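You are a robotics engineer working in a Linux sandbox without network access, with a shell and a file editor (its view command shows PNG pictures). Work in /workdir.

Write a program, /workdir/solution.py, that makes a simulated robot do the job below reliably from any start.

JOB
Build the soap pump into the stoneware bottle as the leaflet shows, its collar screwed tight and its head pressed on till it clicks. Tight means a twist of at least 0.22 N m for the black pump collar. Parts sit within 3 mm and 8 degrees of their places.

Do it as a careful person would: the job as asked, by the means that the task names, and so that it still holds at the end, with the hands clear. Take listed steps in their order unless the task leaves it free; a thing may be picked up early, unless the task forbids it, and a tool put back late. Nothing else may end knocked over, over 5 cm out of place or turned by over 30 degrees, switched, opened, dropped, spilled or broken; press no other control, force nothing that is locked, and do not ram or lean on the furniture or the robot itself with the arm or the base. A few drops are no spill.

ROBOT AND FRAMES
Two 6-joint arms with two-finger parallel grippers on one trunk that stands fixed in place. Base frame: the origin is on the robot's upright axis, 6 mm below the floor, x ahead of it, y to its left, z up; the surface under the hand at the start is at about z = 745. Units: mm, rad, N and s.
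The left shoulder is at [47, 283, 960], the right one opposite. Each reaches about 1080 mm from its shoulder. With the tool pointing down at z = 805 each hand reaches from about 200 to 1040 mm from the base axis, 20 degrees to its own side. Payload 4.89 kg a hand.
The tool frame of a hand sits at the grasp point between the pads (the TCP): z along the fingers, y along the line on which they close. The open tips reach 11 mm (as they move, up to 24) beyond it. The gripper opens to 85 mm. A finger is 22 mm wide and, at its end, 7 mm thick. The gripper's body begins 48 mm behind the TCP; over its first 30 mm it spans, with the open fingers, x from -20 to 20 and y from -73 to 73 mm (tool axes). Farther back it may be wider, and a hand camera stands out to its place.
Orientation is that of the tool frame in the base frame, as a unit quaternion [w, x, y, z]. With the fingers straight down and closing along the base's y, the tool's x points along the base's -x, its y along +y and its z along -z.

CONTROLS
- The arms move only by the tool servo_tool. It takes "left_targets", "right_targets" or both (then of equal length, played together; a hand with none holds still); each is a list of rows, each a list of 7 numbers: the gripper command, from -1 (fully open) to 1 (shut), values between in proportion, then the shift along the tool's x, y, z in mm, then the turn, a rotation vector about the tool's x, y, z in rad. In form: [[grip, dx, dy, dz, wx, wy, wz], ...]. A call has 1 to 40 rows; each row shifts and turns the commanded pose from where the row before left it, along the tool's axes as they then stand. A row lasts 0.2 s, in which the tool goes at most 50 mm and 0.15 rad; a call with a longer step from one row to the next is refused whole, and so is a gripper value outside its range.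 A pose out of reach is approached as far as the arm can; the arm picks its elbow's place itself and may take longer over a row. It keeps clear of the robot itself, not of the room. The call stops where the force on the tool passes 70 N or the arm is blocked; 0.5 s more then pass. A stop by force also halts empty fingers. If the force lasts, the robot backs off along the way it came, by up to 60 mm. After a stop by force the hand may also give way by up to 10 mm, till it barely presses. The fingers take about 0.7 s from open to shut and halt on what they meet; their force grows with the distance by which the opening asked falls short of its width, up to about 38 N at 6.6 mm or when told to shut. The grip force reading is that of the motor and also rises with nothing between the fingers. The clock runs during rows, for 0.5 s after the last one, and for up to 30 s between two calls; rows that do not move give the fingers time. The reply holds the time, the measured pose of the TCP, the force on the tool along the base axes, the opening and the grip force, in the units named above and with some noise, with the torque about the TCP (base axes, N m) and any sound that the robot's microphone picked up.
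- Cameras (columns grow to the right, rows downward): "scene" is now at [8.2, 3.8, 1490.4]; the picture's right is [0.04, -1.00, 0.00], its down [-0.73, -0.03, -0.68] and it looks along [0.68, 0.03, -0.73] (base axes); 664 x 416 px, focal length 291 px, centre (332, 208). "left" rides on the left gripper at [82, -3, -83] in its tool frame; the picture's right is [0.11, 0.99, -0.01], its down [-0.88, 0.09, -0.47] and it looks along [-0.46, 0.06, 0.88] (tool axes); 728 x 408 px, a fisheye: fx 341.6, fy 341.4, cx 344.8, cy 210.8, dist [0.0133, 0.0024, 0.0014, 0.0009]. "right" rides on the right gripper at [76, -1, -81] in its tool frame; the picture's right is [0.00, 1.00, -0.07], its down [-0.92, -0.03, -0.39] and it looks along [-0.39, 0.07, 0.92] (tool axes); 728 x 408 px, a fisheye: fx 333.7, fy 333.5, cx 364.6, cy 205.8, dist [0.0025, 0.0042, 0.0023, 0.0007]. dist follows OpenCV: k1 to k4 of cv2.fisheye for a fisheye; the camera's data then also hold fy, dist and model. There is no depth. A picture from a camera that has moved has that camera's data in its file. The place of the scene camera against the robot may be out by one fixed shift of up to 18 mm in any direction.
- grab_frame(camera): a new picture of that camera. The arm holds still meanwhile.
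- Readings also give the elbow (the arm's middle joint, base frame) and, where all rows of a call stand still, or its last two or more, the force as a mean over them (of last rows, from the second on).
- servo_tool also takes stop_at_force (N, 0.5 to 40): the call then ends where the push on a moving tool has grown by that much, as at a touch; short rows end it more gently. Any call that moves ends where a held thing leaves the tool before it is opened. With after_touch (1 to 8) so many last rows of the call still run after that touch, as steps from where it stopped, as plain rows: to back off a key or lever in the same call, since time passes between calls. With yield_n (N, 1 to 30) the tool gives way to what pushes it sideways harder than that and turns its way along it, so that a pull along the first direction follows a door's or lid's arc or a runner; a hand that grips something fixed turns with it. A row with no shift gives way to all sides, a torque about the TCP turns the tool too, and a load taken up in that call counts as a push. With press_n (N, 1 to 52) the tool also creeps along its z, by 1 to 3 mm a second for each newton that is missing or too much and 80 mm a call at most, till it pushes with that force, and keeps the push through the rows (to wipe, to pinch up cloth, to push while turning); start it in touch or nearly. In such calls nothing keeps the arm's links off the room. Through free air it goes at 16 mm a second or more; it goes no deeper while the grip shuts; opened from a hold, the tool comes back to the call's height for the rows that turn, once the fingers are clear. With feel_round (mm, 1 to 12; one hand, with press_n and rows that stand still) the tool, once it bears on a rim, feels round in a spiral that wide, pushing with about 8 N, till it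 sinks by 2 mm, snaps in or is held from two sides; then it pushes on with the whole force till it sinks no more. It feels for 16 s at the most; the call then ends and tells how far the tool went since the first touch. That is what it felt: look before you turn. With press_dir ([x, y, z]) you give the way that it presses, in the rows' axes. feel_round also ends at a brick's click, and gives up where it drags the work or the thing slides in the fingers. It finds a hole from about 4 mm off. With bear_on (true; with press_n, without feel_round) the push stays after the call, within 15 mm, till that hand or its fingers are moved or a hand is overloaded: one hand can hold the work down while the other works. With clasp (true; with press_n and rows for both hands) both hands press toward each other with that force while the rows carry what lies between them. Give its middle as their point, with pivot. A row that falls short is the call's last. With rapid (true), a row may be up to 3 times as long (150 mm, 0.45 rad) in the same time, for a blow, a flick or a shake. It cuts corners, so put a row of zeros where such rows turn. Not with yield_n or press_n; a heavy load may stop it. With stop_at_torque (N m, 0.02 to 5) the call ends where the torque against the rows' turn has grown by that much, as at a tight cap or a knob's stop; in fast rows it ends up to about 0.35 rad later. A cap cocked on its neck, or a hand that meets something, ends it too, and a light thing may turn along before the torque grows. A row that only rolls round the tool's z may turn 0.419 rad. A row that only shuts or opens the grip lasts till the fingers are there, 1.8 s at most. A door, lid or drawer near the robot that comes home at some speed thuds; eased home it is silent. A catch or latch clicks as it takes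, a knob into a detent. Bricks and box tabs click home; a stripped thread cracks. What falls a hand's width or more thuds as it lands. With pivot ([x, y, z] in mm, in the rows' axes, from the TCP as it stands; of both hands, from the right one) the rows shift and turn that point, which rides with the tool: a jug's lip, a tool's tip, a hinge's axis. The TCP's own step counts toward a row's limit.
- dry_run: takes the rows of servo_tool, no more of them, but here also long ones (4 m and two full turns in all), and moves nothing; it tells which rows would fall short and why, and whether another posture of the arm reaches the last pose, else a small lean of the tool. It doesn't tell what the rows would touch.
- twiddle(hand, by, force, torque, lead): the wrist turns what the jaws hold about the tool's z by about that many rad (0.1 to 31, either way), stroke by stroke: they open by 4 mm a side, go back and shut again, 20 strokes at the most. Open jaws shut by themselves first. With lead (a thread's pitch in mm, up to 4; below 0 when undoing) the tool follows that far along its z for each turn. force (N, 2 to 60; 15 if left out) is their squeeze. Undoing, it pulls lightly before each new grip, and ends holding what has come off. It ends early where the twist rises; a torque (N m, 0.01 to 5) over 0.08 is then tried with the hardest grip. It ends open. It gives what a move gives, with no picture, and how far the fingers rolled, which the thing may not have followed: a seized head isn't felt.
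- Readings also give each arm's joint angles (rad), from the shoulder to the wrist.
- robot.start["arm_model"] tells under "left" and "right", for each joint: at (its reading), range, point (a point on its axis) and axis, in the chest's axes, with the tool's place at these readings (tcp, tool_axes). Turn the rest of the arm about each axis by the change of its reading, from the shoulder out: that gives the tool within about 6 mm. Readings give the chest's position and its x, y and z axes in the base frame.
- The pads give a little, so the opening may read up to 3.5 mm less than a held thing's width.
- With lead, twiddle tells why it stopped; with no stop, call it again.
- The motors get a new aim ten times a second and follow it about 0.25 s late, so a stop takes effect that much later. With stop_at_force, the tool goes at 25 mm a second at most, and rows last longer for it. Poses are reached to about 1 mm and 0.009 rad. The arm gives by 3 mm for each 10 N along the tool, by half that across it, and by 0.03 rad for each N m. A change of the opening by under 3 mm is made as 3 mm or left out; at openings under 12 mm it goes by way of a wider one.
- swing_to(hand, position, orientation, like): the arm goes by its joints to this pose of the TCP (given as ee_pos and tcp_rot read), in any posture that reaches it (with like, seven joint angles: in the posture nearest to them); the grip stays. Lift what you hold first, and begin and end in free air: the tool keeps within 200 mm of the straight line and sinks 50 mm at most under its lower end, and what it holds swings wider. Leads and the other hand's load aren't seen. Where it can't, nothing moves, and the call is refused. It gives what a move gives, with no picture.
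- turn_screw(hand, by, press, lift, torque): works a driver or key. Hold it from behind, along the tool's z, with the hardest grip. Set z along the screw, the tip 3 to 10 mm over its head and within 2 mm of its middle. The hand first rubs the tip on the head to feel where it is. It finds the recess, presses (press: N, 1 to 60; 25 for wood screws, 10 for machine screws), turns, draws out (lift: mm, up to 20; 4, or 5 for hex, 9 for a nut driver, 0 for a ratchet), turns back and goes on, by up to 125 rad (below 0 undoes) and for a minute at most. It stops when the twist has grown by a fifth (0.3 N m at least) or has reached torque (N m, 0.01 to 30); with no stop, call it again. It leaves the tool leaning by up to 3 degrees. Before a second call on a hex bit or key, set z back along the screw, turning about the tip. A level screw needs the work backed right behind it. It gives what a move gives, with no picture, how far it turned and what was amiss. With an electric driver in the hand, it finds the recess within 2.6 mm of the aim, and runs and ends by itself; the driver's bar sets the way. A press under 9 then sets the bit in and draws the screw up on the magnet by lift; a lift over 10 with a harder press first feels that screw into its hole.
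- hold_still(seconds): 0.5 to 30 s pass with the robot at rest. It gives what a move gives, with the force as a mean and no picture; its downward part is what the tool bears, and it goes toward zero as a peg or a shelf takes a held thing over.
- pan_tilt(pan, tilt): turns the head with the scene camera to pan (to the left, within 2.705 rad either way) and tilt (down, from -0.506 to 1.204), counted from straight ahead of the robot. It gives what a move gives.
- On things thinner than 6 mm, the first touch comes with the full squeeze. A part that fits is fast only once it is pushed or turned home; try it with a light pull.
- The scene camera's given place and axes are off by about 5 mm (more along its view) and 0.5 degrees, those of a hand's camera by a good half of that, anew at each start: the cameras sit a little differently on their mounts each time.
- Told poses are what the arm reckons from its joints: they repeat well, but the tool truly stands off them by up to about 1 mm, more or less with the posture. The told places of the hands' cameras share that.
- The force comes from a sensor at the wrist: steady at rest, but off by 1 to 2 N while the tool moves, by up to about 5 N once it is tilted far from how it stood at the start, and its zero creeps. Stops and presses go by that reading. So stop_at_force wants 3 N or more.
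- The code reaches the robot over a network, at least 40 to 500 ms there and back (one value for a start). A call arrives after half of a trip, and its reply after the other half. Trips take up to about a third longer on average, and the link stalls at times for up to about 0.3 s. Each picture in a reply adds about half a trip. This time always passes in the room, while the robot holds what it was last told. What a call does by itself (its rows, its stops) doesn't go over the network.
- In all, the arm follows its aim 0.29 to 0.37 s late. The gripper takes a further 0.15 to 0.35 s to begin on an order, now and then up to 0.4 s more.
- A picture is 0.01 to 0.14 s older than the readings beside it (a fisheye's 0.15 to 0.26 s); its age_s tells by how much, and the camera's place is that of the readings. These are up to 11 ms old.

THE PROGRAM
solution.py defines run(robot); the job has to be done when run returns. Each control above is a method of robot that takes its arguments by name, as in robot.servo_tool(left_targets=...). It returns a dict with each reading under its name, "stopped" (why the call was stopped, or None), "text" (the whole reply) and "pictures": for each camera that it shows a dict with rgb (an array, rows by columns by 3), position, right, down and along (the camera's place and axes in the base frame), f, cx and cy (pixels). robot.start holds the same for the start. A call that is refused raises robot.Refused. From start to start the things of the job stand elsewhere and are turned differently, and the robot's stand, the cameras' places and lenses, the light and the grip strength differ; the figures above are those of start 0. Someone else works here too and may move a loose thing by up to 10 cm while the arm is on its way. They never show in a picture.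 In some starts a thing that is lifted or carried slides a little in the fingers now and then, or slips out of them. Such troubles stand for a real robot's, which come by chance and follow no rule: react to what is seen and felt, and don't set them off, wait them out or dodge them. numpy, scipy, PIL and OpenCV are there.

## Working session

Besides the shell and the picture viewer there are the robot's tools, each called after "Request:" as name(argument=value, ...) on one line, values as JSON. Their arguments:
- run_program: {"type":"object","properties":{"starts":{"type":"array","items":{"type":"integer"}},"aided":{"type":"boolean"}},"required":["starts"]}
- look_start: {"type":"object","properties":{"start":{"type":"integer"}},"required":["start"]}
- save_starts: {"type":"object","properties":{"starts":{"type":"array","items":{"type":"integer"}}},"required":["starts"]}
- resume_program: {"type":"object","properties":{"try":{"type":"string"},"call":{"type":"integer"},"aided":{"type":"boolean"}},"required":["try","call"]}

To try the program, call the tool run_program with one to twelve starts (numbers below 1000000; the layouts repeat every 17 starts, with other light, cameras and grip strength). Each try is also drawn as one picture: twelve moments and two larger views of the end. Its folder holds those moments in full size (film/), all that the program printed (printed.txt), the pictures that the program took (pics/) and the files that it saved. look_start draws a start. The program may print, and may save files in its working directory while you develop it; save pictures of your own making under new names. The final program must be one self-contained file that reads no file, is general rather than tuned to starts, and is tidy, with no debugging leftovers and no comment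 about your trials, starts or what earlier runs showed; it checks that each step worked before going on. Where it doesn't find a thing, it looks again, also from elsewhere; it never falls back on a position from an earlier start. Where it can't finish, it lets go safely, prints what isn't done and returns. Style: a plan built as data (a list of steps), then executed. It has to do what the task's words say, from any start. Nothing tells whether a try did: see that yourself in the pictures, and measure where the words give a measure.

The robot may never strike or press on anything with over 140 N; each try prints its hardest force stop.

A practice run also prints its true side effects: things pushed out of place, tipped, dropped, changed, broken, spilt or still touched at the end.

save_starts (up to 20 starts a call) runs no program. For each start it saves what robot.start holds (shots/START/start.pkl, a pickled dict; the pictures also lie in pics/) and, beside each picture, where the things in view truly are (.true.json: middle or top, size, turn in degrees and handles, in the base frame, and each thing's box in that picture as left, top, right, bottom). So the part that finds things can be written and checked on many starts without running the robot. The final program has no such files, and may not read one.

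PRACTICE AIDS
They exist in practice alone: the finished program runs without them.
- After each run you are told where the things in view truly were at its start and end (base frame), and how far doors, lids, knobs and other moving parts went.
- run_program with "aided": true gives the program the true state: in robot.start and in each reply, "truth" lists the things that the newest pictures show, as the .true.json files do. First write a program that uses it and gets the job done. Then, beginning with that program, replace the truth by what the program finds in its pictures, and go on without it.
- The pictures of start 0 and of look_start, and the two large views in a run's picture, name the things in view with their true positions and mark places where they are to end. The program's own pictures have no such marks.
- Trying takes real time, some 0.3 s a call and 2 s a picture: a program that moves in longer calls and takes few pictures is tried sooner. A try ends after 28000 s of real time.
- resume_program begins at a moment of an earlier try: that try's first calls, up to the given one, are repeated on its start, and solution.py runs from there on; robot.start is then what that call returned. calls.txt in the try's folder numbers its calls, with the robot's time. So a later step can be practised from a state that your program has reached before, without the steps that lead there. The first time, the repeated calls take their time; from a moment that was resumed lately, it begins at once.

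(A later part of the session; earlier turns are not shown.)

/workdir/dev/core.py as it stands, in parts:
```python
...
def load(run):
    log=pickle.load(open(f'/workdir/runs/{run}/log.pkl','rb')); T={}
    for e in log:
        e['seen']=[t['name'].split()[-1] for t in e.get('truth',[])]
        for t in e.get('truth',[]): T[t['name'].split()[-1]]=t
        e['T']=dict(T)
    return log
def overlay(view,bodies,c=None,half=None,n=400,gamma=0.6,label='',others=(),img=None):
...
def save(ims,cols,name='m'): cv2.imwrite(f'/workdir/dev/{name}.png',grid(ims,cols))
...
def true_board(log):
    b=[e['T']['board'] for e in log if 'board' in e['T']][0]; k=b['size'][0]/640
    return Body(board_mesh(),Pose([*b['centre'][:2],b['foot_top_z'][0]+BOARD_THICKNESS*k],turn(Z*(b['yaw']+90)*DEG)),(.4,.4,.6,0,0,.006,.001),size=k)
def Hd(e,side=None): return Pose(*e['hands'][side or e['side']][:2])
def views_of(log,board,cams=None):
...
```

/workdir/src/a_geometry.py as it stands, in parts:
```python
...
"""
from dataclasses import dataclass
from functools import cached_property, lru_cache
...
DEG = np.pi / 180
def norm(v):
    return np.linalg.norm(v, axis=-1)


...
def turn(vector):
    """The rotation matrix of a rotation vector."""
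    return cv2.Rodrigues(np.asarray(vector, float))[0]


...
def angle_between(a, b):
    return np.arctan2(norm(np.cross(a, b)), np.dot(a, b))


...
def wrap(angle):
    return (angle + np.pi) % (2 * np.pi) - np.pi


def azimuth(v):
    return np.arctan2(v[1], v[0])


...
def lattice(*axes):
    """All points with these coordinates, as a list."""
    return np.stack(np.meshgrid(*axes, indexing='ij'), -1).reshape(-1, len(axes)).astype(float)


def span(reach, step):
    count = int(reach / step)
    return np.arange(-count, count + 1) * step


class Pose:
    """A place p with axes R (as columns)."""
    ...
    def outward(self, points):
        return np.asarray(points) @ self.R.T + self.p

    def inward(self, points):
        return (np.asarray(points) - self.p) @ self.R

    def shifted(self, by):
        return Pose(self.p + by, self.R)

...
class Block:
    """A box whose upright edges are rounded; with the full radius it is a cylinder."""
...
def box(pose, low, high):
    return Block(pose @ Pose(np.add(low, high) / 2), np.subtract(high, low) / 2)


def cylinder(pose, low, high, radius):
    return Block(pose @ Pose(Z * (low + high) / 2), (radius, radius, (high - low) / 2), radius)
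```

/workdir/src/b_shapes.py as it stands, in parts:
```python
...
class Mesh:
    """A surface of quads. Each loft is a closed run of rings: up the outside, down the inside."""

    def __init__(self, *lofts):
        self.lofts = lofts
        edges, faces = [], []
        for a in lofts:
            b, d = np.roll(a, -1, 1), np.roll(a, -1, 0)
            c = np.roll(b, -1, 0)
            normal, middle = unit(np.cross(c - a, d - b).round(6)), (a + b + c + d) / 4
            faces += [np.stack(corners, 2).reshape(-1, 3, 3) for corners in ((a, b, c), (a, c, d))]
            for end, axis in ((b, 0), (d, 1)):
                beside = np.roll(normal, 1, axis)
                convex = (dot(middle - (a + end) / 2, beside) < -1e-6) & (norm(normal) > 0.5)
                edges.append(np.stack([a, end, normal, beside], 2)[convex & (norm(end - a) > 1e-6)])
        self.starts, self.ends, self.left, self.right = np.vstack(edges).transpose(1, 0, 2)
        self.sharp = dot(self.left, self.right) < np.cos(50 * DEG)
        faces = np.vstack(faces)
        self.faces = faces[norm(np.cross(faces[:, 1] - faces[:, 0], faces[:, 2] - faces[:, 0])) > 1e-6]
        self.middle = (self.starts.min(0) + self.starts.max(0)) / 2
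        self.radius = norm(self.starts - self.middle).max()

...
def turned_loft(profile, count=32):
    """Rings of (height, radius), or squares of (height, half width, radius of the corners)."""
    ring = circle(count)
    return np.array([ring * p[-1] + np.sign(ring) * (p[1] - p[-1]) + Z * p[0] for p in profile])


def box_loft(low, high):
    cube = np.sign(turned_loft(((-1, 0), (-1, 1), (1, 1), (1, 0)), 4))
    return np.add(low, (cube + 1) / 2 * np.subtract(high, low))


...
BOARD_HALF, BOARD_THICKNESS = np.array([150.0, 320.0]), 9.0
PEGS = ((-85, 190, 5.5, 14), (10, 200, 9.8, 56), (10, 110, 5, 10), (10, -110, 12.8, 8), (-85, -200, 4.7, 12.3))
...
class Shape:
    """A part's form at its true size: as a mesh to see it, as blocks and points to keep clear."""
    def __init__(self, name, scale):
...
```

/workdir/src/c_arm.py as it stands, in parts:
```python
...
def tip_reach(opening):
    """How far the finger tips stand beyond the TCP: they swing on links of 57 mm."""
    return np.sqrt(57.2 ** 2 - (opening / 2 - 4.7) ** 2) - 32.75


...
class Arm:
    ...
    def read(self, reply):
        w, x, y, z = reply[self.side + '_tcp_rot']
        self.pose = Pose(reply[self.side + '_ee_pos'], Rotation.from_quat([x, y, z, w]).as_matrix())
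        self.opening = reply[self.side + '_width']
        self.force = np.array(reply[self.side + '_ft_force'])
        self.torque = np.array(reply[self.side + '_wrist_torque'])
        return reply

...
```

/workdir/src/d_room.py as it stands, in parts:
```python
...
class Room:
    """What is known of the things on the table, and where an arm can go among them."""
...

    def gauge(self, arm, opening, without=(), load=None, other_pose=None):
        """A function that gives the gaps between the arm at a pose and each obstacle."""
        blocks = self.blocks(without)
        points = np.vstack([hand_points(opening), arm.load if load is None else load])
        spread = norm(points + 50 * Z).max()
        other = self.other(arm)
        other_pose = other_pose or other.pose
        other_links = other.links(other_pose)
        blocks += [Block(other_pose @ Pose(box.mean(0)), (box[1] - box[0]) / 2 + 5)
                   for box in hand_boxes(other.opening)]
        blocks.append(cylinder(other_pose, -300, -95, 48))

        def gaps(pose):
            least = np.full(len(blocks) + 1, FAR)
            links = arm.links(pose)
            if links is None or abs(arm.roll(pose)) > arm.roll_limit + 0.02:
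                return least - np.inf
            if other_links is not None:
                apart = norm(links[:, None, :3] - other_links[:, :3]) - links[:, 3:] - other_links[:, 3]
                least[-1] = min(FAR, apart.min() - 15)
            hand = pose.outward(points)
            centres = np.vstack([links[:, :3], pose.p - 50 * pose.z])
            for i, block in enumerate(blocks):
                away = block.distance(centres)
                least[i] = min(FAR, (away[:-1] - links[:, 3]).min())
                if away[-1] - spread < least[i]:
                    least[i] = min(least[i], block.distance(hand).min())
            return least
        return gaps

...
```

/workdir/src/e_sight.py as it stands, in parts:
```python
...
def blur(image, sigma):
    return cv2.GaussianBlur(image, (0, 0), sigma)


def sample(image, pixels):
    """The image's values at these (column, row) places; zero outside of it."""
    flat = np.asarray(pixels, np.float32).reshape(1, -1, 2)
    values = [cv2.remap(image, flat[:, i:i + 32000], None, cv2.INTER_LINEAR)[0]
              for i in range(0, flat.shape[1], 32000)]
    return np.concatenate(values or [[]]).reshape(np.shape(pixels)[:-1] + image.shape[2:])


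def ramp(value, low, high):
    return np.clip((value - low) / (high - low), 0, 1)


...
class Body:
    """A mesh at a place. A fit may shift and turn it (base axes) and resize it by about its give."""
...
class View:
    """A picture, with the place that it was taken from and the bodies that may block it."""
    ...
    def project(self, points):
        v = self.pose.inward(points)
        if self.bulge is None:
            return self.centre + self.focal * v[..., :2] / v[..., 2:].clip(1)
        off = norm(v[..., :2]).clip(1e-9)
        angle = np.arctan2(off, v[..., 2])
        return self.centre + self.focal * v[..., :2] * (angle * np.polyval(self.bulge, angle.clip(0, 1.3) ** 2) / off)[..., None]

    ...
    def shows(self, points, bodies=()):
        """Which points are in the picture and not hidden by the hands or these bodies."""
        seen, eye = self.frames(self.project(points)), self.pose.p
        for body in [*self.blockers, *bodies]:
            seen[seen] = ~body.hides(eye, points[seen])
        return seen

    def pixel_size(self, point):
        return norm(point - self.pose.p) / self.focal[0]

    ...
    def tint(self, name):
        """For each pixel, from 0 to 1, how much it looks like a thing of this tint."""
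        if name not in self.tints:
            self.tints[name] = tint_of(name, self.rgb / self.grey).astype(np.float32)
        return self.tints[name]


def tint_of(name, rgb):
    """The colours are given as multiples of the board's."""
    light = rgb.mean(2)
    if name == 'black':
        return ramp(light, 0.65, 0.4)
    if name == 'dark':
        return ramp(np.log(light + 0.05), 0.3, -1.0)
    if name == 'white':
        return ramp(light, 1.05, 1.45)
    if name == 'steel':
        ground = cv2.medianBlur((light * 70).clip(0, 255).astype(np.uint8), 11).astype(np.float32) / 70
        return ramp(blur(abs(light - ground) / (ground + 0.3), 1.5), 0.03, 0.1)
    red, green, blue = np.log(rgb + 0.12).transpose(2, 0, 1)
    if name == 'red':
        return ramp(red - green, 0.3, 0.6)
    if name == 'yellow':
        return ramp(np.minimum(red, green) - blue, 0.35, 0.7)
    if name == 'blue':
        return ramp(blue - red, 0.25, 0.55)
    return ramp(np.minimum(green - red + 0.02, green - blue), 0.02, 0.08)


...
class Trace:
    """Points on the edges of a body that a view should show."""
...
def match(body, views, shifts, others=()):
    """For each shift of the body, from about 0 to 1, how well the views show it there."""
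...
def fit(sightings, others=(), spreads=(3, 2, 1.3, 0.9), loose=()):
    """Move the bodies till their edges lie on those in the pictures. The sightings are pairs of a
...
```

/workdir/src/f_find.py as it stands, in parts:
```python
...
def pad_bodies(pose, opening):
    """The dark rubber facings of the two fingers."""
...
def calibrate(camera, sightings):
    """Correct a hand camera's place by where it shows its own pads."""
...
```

View /workdir/dev/m.png

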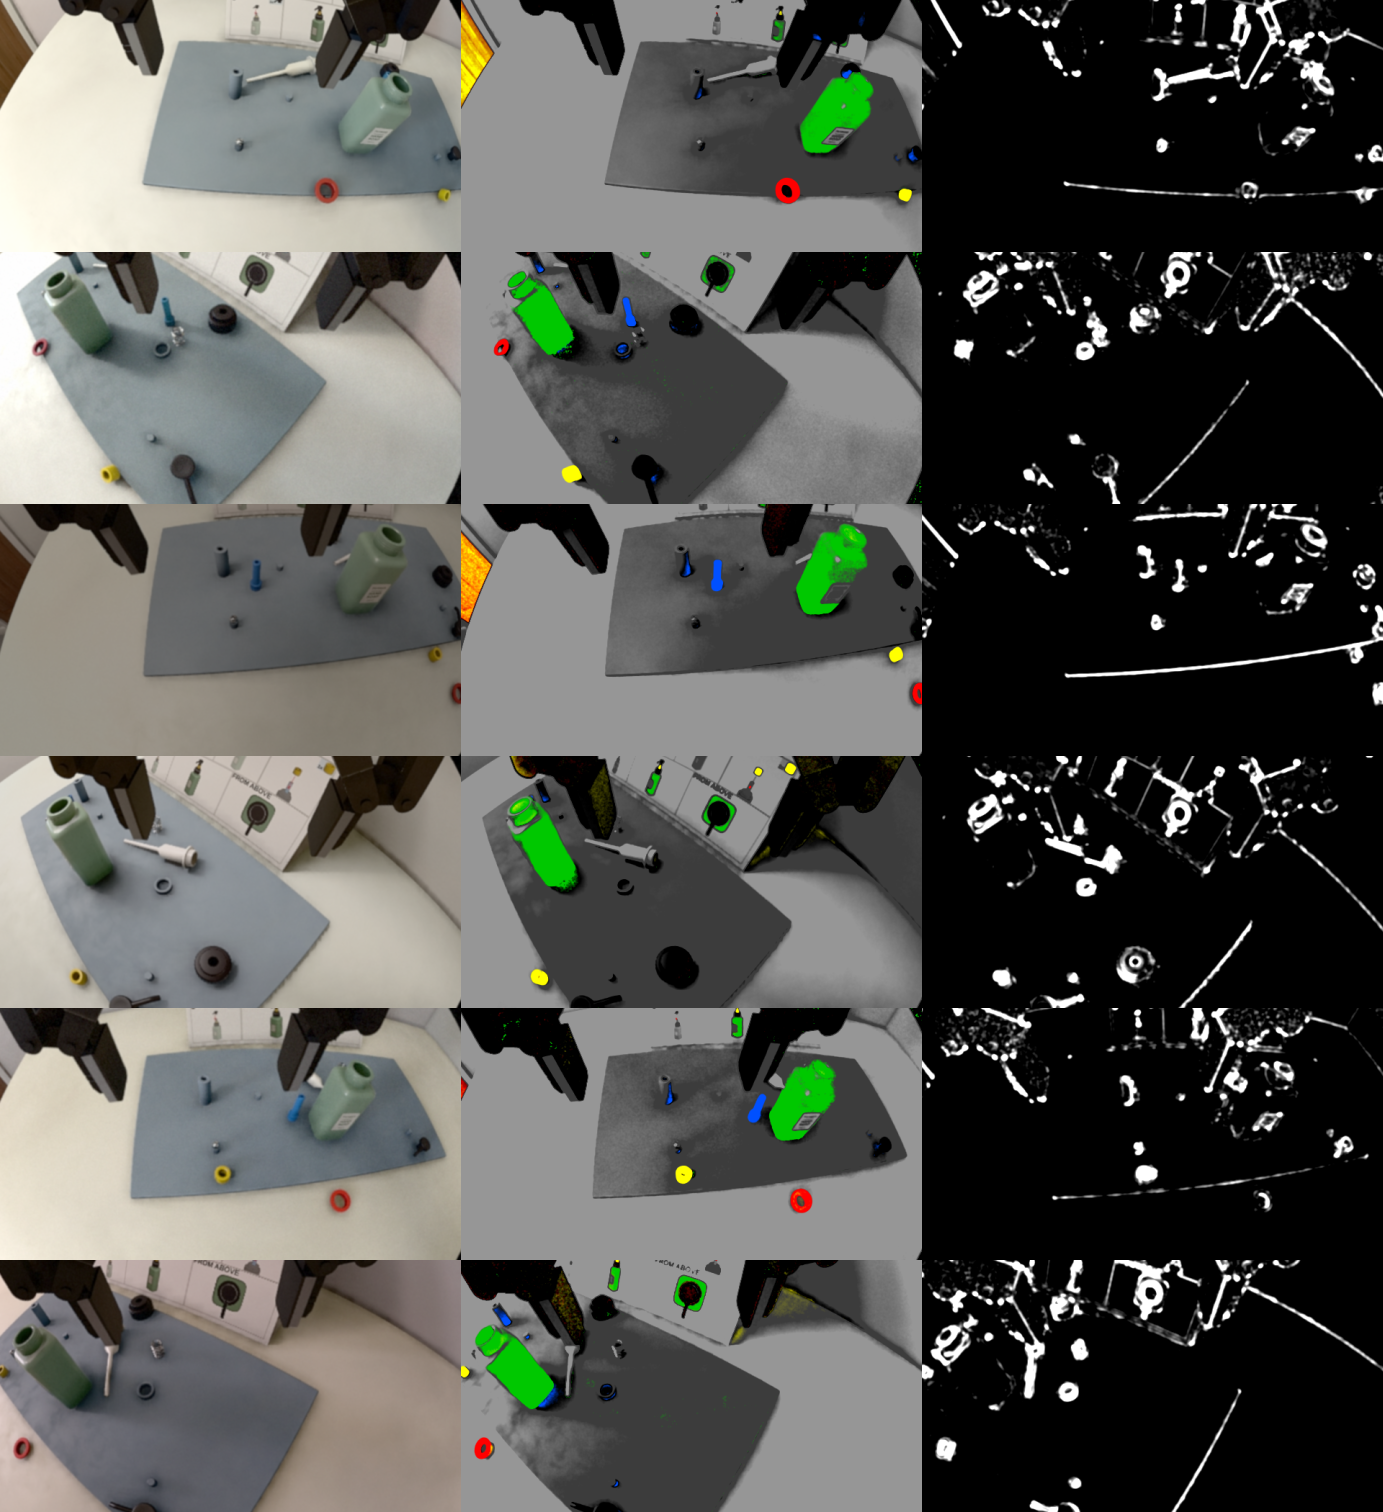

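```bash
cd /workdir && cat >> src/b_shapes.py <<'EOF'
@dataclass(frozen=True)
class Part:
    """How a part looks, how it is held and where it goes. Heights are nominal."""
    tint: str
    rests: tuple             # the tilts (degrees) at which it can lie on a flat top, likeliest first
    bulk: float              # how far up it its bulk is
    grip: float = 0          # how far up it the fingers take it
    width: float = 0         # its width there
    depth: float = 0         # how far the finger tips reach past that place
    onto: str = None         # the part with whose top it is lined up
    seat: float = 0          # its foot's height over the bottle's, once it is home
    caught: float = 0        # its foot's height below which it can be let go
    push: float = 0          # the force with which it is set in
    lean: float = 0          # how far (degrees) the hand may lean from its axis for that


PARTS = {
    'bottle': Part('green', (0,), 60),
    'seal': Part('red', (0, 180), 6, 8.4, 36, 4, 'bottle', 130.8, 137.3, 5, 5),
    'chamber': Part('white', (83.6,), 114, 125.5, 34, 5, 'seal', 16.6, 50, 10, 50),
    'ball': Part('steel', (0,), 5.5, 5.5, 11, 3, 'chamber', 96.2, 151.5, 4, 15),
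    'spring': Part('steel', (0, 90), 14, 23, 16.4, 5, 'chamber', 102.5, 143, 5, 50),
    'piston': Part('blue', (0, 94), 24, 48, 10.6, 9, 'chamber', 130.5, 134, 12, 50),
    'collar': Part('black', (0, 180, 90), 14, 14, 44.6, 7, 'piston', 125.4, 136.5, 12, 50),
    'sleeve': Part('yellow', (0, 90), 8, 11, 21, 5, 'piston', 155.4, 162, 8, 50),
    'head': Part('black', (0, 180, 67, -67), 17, 19, 29.6, 6, 'piston', 172.4, 181, 15, 50),
}


EOF
git mv 2>/dev/null; mv src/e_sight.py src/c_sight.py; mv src/c_arm.py src/d_arm.py; mv src/d_room.py src/e_room.py
python - <<'EOF'
p='/workdir/src/e_room.py'; s=open(p).read()
a=s.index('    def __init__'); b=s.index('    def gauge')
s=s[:a]+'''    def __init__(self, arms, board):
        self.arms, self.board, self.scale = arms, board.pose, board.size
        self.half = BOARD_HALF * self.scale
        self.table_z = self.board.p[2] - BOARD_THICKNESS * self.scale
        self.shapes = {name: Shape(name, self.scale) for name in PARTS}
        self.poses = {}           # the parts that stand or lie somewhere, by name
        leaflet = self.board @ Pose([self.half[0] + 10, 0, -BOARD_THICKNESS], turn(Y * 18 * DEG))
        leaflet_room = (0, -320, 0), (150, 320, 290)
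        pegs = [(self.board @ Pose([x, y, 0]), radius, height) for x, y, radius, height in np.array(PEGS) * self.scale]
        self.furniture = [box(Pose(), (200, -900, 0), (1500, 900, self.table_z)),
                          box(self.board, (*-self.half, -20), (*self.half, 0)), box(leaflet, *leaflet_room),
                          *(cylinder(foot, 0, height, radius) for foot, radius, height in pegs)]
        self.fixtures = [Body(Mesh(box_loft(*leaflet_room)), leaflet),
                         *(Body(Mesh(turned_loft(((0, 0), (0, radius), (height, radius), (height, 0)), 16)), foot)
                           for foot, radius, height in pegs)]
        self.ball_stand = pegs[0][0].shifted(Z * 12.5 * self.scale)

    def other(self, arm):
        return self.arms[arm is self.arms[0]]

    def ground(self, points):
        """The places on the board or the table that lie under these points."""
        on_board = (abs(self.board.inward(points)[..., :2]) < self.half).all(-1)
        return points * (1, 1, 0) + np.where(on_board, self.board.p[2], self.table_z)[..., None] * Z

    def body(self, name, pose=None):
        return Body(self.shapes[name].mesh, pose or self.poses[name], tint=PARTS[name].tint)

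    def bodies(self, without=()):
        return self.fixtures + [self.body(name) for name in self.poses if name not in without]

    def blocks(self, without=()):
        return self.furniture + [Block(pose @ block.pose, block.half, block.radius)
                                 for name, pose in self.poses.items() if name not in without
                                 for block in self.shapes[name].blocks]

'''+s[b:]
open(p,'w').write(s+'\n')
p='/workdir/src/c_sight.py'; s=open(p).read()
s=s.replace('''        return ramp(light, 1.05, 1.45)
''','''        return ramp(light / surroundings(light, 81).clip(0.7, 1.4), 1.05, 1.4)
''').replace('''cv2.medianBlur((light * 70).clip(0, 255).astype(np.uint8), 11).astype(np.float32) / 70''','surroundings(light, 11)')
s=s.replace('''def tint_of''','''def surroundings(light, width):
    return cv2.medianBlur((light * 70).clip(0, 255).astype(np.uint8), width).astype(np.float32) / 70


def tint_of''')
open(p,'w').write(s)
EOF
cat >> src/f_find.py <<'EOF'
NO_SHIFT = np.zeros((1, 3))
FLAT_GIVE = (2, 2, 0.1, 0, 0, 0.2, 0)
FREE_GIVE = (2, 2, 2, 0.2, 0.2, 0.2, 0)


def flat_shifts(reach):
    return lattice(span(reach, reach / 12), span(reach, reach / 12), [0])


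def best_views(views, body, others, count):
    """The views that show the most of a body."""
    shown = [Trace(view, body, others, 4).share / view.pixel_size(body.middle) for view in views]
    return [views[i] for i in np.argsort(shown)[::-1][:count] if shown[i] > 0]


def best_match(body, poses, views, shifts, others):
    """Put the body at the best of these poses, shifted, and return its score."""
    scores = np.array([match(replace(body, pose=pose), views, shifts, others) for pose in poses])
    i, j = np.unravel_index(scores.argmax(), scores.shape)
    body.pose = poses[i].shifted(shifts[j])
    return scores[i, j]


def spun(pose, centre, rotation):
    """The pose turned about a point."""
    return Pose(centre + rotation @ (pose.p - centre), rotation @ pose.R)


def patches(room, tint, height, views, others):
    """Places over the board and round it where the views agree on a tint, the clearest first."""
    xs, ys = np.arange(-440, 170, 4.0), span(480, 4.0)
    floor = room.ground(room.board.outward(lattice(xs, ys, [0])))
    total, count = 0, 0.7
    for view in views:
        seen = view.shows(floor + Z * height, others).reshape(len(xs), -1).astype(np.float32)
        seen = cv2.erode(seen, np.ones((3, 3))) / view.pixel_size(floor).reshape(seen.shape) ** 2
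        values = sample(blur(view.tint(tint), 1.5), view.project(floor + Z * height)).reshape(seen.shape)
        total, count = total + seen * values, count + seen
    agreed = blur((total / count) ** 2, 1.5)
    agreed -= blur(agreed, 12)
    peaks = np.flatnonzero((agreed == cv2.dilate(agreed, np.ones((7, 7)))) & (agreed > 0.03))
    return floor[peaks[np.argsort(-agreed.flat[peaks])][:6]]


def refine(name, body, views, others):
    """Fit a part that lies somewhere: flat on its top, unless it clearly leans. Returns its score."""
    results = []
    for give, handicap in [(FLAT_GIVE, 0)] + [(FREE_GIVE, 0.05)] * (name not in ('bottle', 'ball')):
        trial = replace(body, give=give)
        fit(product(views, [trial]), others)
        results.append((match(trial, views, NO_SHIFT, others)[0] - handicap, trial.pose))
    score, body.pose = max(results, key=lambda result: result[0])
    return score


def try_at(room, name, place, tilt, views, others):
    """How well a part fits near a place when it lies at this tilt, and its pose then."""
    bulk, rest = Z * PARTS[name].bulk * room.scale, turn(X * tilt * DEG)
    height = -((room.shapes[name].points - bulk) @ rest.T)[:, 2].min()
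    body = room.body(name, Pose(place + Z * height - rest @ bulk, rest))
    views = best_views(views, body, others, 4)
    is_round = tilt % 180 == 0 and name not in ('bottle', 'head')
    for yaws, reach in [([0], 18)] if is_round else [(np.arange(0, 360, 15), 18), (span(10, 2.5), 5)]:
        poses = [spun(body.pose, body.pose.outward(bulk), turn(Z * yaw * DEG)) for yaw in yaws]
        best_match(body, poses, views[:3], flat_shifts(reach), others)
    body.pose = body.pose.shifted(Z * (room.ground(body.pose.outward(bulk))[2] - place[2]))
    return refine(name, body, views, others), body.pose


def spot(room, name, views):
    """Search the views for a part. Returns its best score and pose."""
    part, others = PARTS[name], room.bodies(without=[name])
    found = []
    if name == 'ball':
        ball = room.body(name, room.ball_stand)
        found.append((match(ball, best_views(views, ball, others, 3), flat_shifts(1), others).max(), ball.pose))
    places = patches(room, part.tint, 60 if name == 'bottle' else min(part.bulk, 12), views, others)
    for tilt, place in product(part.rests, places):
        found.append(try_at(room, name, place, tilt, views, others))
    return found


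EOF
sed -i 's/from dataclasses import dataclass/from dataclasses import dataclass, replace/' src/a_geometry.py
cat > dev/t10.py <<'EOF'
from core import *
ims=[]
for run in sys.argv[1:]:
    log=load(run); tb=true_board(log); cams=views_of(log,tb)
    es=[e for e in log if e['tag']=='survey']; views=[e['view'] for e in es]
    for s,c in cams.items():
        sg=[]
        for e in es:
            if e['side']==s:
                v=View(e['pic'],c,Hd(e)); sg+=[(v,b) for b in pad_bodies(Hd(e),85)]
        calibrate(c,sg)
    board=replace(tb,give=(20,20,20,0,0,.05,.05)); fit(product(views,[board])); print(run,'board',board.pose.p-tb.pose.p,board.size/tb.size)
    room=Room([],board); T=es[-1]['T']
    for n in 'bottle collar head seal sleeve piston chamber ball spring'.split():
        t0=time.time(); found=spot(room,n,views); sc,pose=max(found,key=lambda f:f[0]); room.poses[n]=pose; b=room.body(n)
        print('  %-8s %.2f'%(n,sc),(b.middle-T[n]['centre']).round(1),'tilt %.0f/%d'%(angle_between(pose.z,Z)/DEG,T[n]['tilt']),'yaw %.1f'%(wrap(azimuth(pose.z if n=='chamber' else pose.x)-(T[n]['yaw']-90)*DEG)/DEG) if n in('bottle','head','chamber') else '',
              ' '.join('%d%s'%(100*s,'*'*int(norm(room.body(n,p).middle-T[n]['centre'])<15)) for s,p in found),'%.1fs'%(time.time()-t0))
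EOF
cd dev; python t10.py 024_start1 024_start2 024_start6 024_start11
```

```text
024_start1 board [-0.4   0.15  0.96] 1.0020458389056226
  bottle   0.45 [-0.5 -0.4  1.6] tilt 0/0 yaw -179.2 45* 40* 5 5 7 2.7s
  collar   0.61 [0.2 0.3 2. ] tilt 0/0  17 20 60* 9 12 4 13 15 43* 11 11 6 17 21 41* 10 16 9 5.4s
  head     0.56 [ 0.  -0.3  1.9] tilt 0/0 yaw 0.7 56* 15 17 26 7 23 29* 13 12 23 5 31 50* 13 16 15 15 17 30* 14 15 14 8 35 10.9s
  seal     0.76 [-0.5  0.4  1. ] tilt 0/0  75* 55* 0.7s
  sleeve   0.58 [ 0.3 -0.   1.2] tilt 30/32  57* 52* 0.8s
  piston   0.59 [-0.1 -0.2  1. ] tilt 0/0  58* 11 33 9 1.4s
  chamber  0.68 [0.1 0.2 1.9] tilt 84/83 yaw -0.2 68* 20 10 19 13 22 3.2s
  ball     0.55 [ -0.8  -1.2 -10.3] tilt 0/0  44* 0 25 31 17 54* 40 0.8s
  spring   0.42 [-26.7   5.6 -13.3] tilt 23/0  29* 41 7 16 19 15 15* 28 25 18 35 11 3.4s
024_start2 board [-1.2   0.97  2.02] 0.9984771378998066
  bottle   0.42 [-1.   0.3  2.3] tilt 0/0 yaw 179.1 41* 7 2 13 2.1s
  collar   0.59 [0.5 1.1 1.5] tilt 0/0  58* 21 20 6 8 10 39* 19 16 10 13 0 34* 21 16 11 11 6 5.6s
  head     0.53 [0.1 0.7 1.7] tilt 0/0 yaw -0.3 53* 14 15 22 10 9 27* 12 18 23 9 18 49* 12 10 19 10 15 49* 13 9 26 10 19 10.6s
  seal     0.72 [0.7 1.  1.7] tilt 0/0  71* 57* 0.6s
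  sleeve   0.63 [0.1 0.4 1.7] tilt 0/0  62* 49* 0.8s
  piston   0.62 [-0.9 -0.2  1.3] tilt 0/0  62* 25 0.9s
  chamber  0.53 [0.3 0.4 2.3] tilt 84/84 yaw -0.2 52* 19 20 19 12 15 3.0s
  ball     0.50 [  69.6 -323.5  -10.7] tilt 0/0  45* 17 39 50 16 18 39 0.8s
  spring   0.42 [-0.6  0.7  1.7] tilt 0/0  23 42* 8 17 2 22 24 20* 35 27 23 36 3.2s
024_start6 board [-1.4  -0.46  1.16] 0.9997312004100968
  bottle   0.45 [-0.8 -0.6  1.4] tilt 0/0 yaw -179.2 45* 42* 7 7 10 2.5s
  collar   0.58 [ 0.3 -0.   1.2] tilt 0/0  57* 12 16 12 7 3 40* 13 16 25 6 5 41* 20 18 24 9 8 5.1s
  head     0.63 [-0.4  0.6  1.2] tilt 0/0 yaw -0.9 15 23 63* 17 21 8 13 24 41* 13 25 7 17 22 49* 13 17 14 16 16 56* 13 18 11 10.1s
  seal     0.73 [-0.3  0.8  1.2] tilt 0/0  72* 72* 55* 54* 1.0s
  sleeve   0.63 [0.4 1.1 1. ] tilt 0/0  62* 51* 0.7s
  piston   0.63 [-0.3 -1.   0.8] tilt 0/0  63* 32 0.8s
  chamber  0.54 [-0.   0.3  1.8] tilt 84/83 yaw 0.6 53* 6 16 12 12 20 2.8s
  ball     0.57 [ 161.2 -163.8  -11.4] tilt 0/0  51* 13 16 6 55* 56 52 0.7s
  spring   0.42 [ 39.7  61.8 -14.4] tilt 21/0  41* 42 13 11 14 32 13* 31 30 16 28 23 3.1s
024_start11 board [-1.34  0.2   2.16] 0.9965624769994743
  bottle   0.46 [-0.1  0.6  2. ] tilt 0/0 yaw -179.0 46* 11 3 6 0 2.2s
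  collar   0.61 [-1.2  1.1  2.5] tilt 0/0  12 60* 17 14 10 8 10 46* 15 10 8 6 17 39* 17 14 8 7 5.1s
  head     0.60 [0.4 0.1 2.1] tilt 0/0 yaw 0.0 60* 15 27 20 9 23 33* 14 25 25 8 30 56* 12 20 12 14 15 55* 15 16 14 14 14 10.2s
  seal     0.70 [0.2 0.8 1.7] tilt 0/0  70* 56* 0.6s
  sleeve   0.54 [0.5 0.3 2.6] tilt 0/0  54* 43* 0.7s
  piston   0.54 [ 0.2 -0.8  2.5] tilt 0/0  54* 30 0.8s
  chamber  0.64 [0.2 2.  2.5] tilt 84/83 yaw 1.2 63* 17 9 0 21 12 2.8s
  ball     0.66 [ 116.3 -353.1   -9.3] tilt 0/0  50* 11 51 37 21 56 65 0.7s
  spring   0.41 [-52.8 -56.8 -11.9] tilt 23/0  38* 41 18 6 11 26 26* 26 19 15 15 29 3.1s
```

```bash
cd /workdir && sed -i 's|(opening / 2 - 4.7) \*\* 2) - 32.75|(opening / 2 - 6.2) ** 2) - 32.6|' src/d_arm.py && cd dev && cat > t11.py <<'EOF'
from core import *
ims=[]
def glint(v):
    light=(v.rgb/v.grey).mean(2); l=np.log(light+0.3)
    lam=cv2.cornerMinEigenVal(l,5,ksize=3).clip(0)**.5
    return ramp(lam,0.01,0.08)
for run,offs in (('024_start1',[(-26.7,5.6,-13),(0,0,0)]),('024_start2',[(0,0,0)]),('024_start6',[(40,62,-14),(0,0,0)]),('024_start11',[(-53,-57,-12),(0,0,0)])):
    log=load(run); tb=true_board(log); cams=views_of(log,tb)
    es=[e for e in log if e['tag']=='survey']; T=es[-1]['T']
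    cs=[np.array(T['spring']['centre'])+o for o in offs]
    if run=='024_start2': cs+=[np.array(T['ball']['centre'])+o for o in ((70,-323,-10),(0,0,0))]
    if run=='024_start6': cs+=[np.array(T['ball']['centre'])+o for o in ((161,-164,-10),)]
    for c in cs:
        v=min((e['view'] for e in es if e['view'].shows(c[None])[0]),key=lambda v:norm(v.pose.p-c))
        ims+=[overlay(v,[],c,40,200,label=run),overlay(v,[],c,40,200,1,img=v.tint('steel')),overlay(v,[],c,40,200,1,img=glint(v))]
save(ims,9)
EOF
python t11.py
```

```text
(no output)
```

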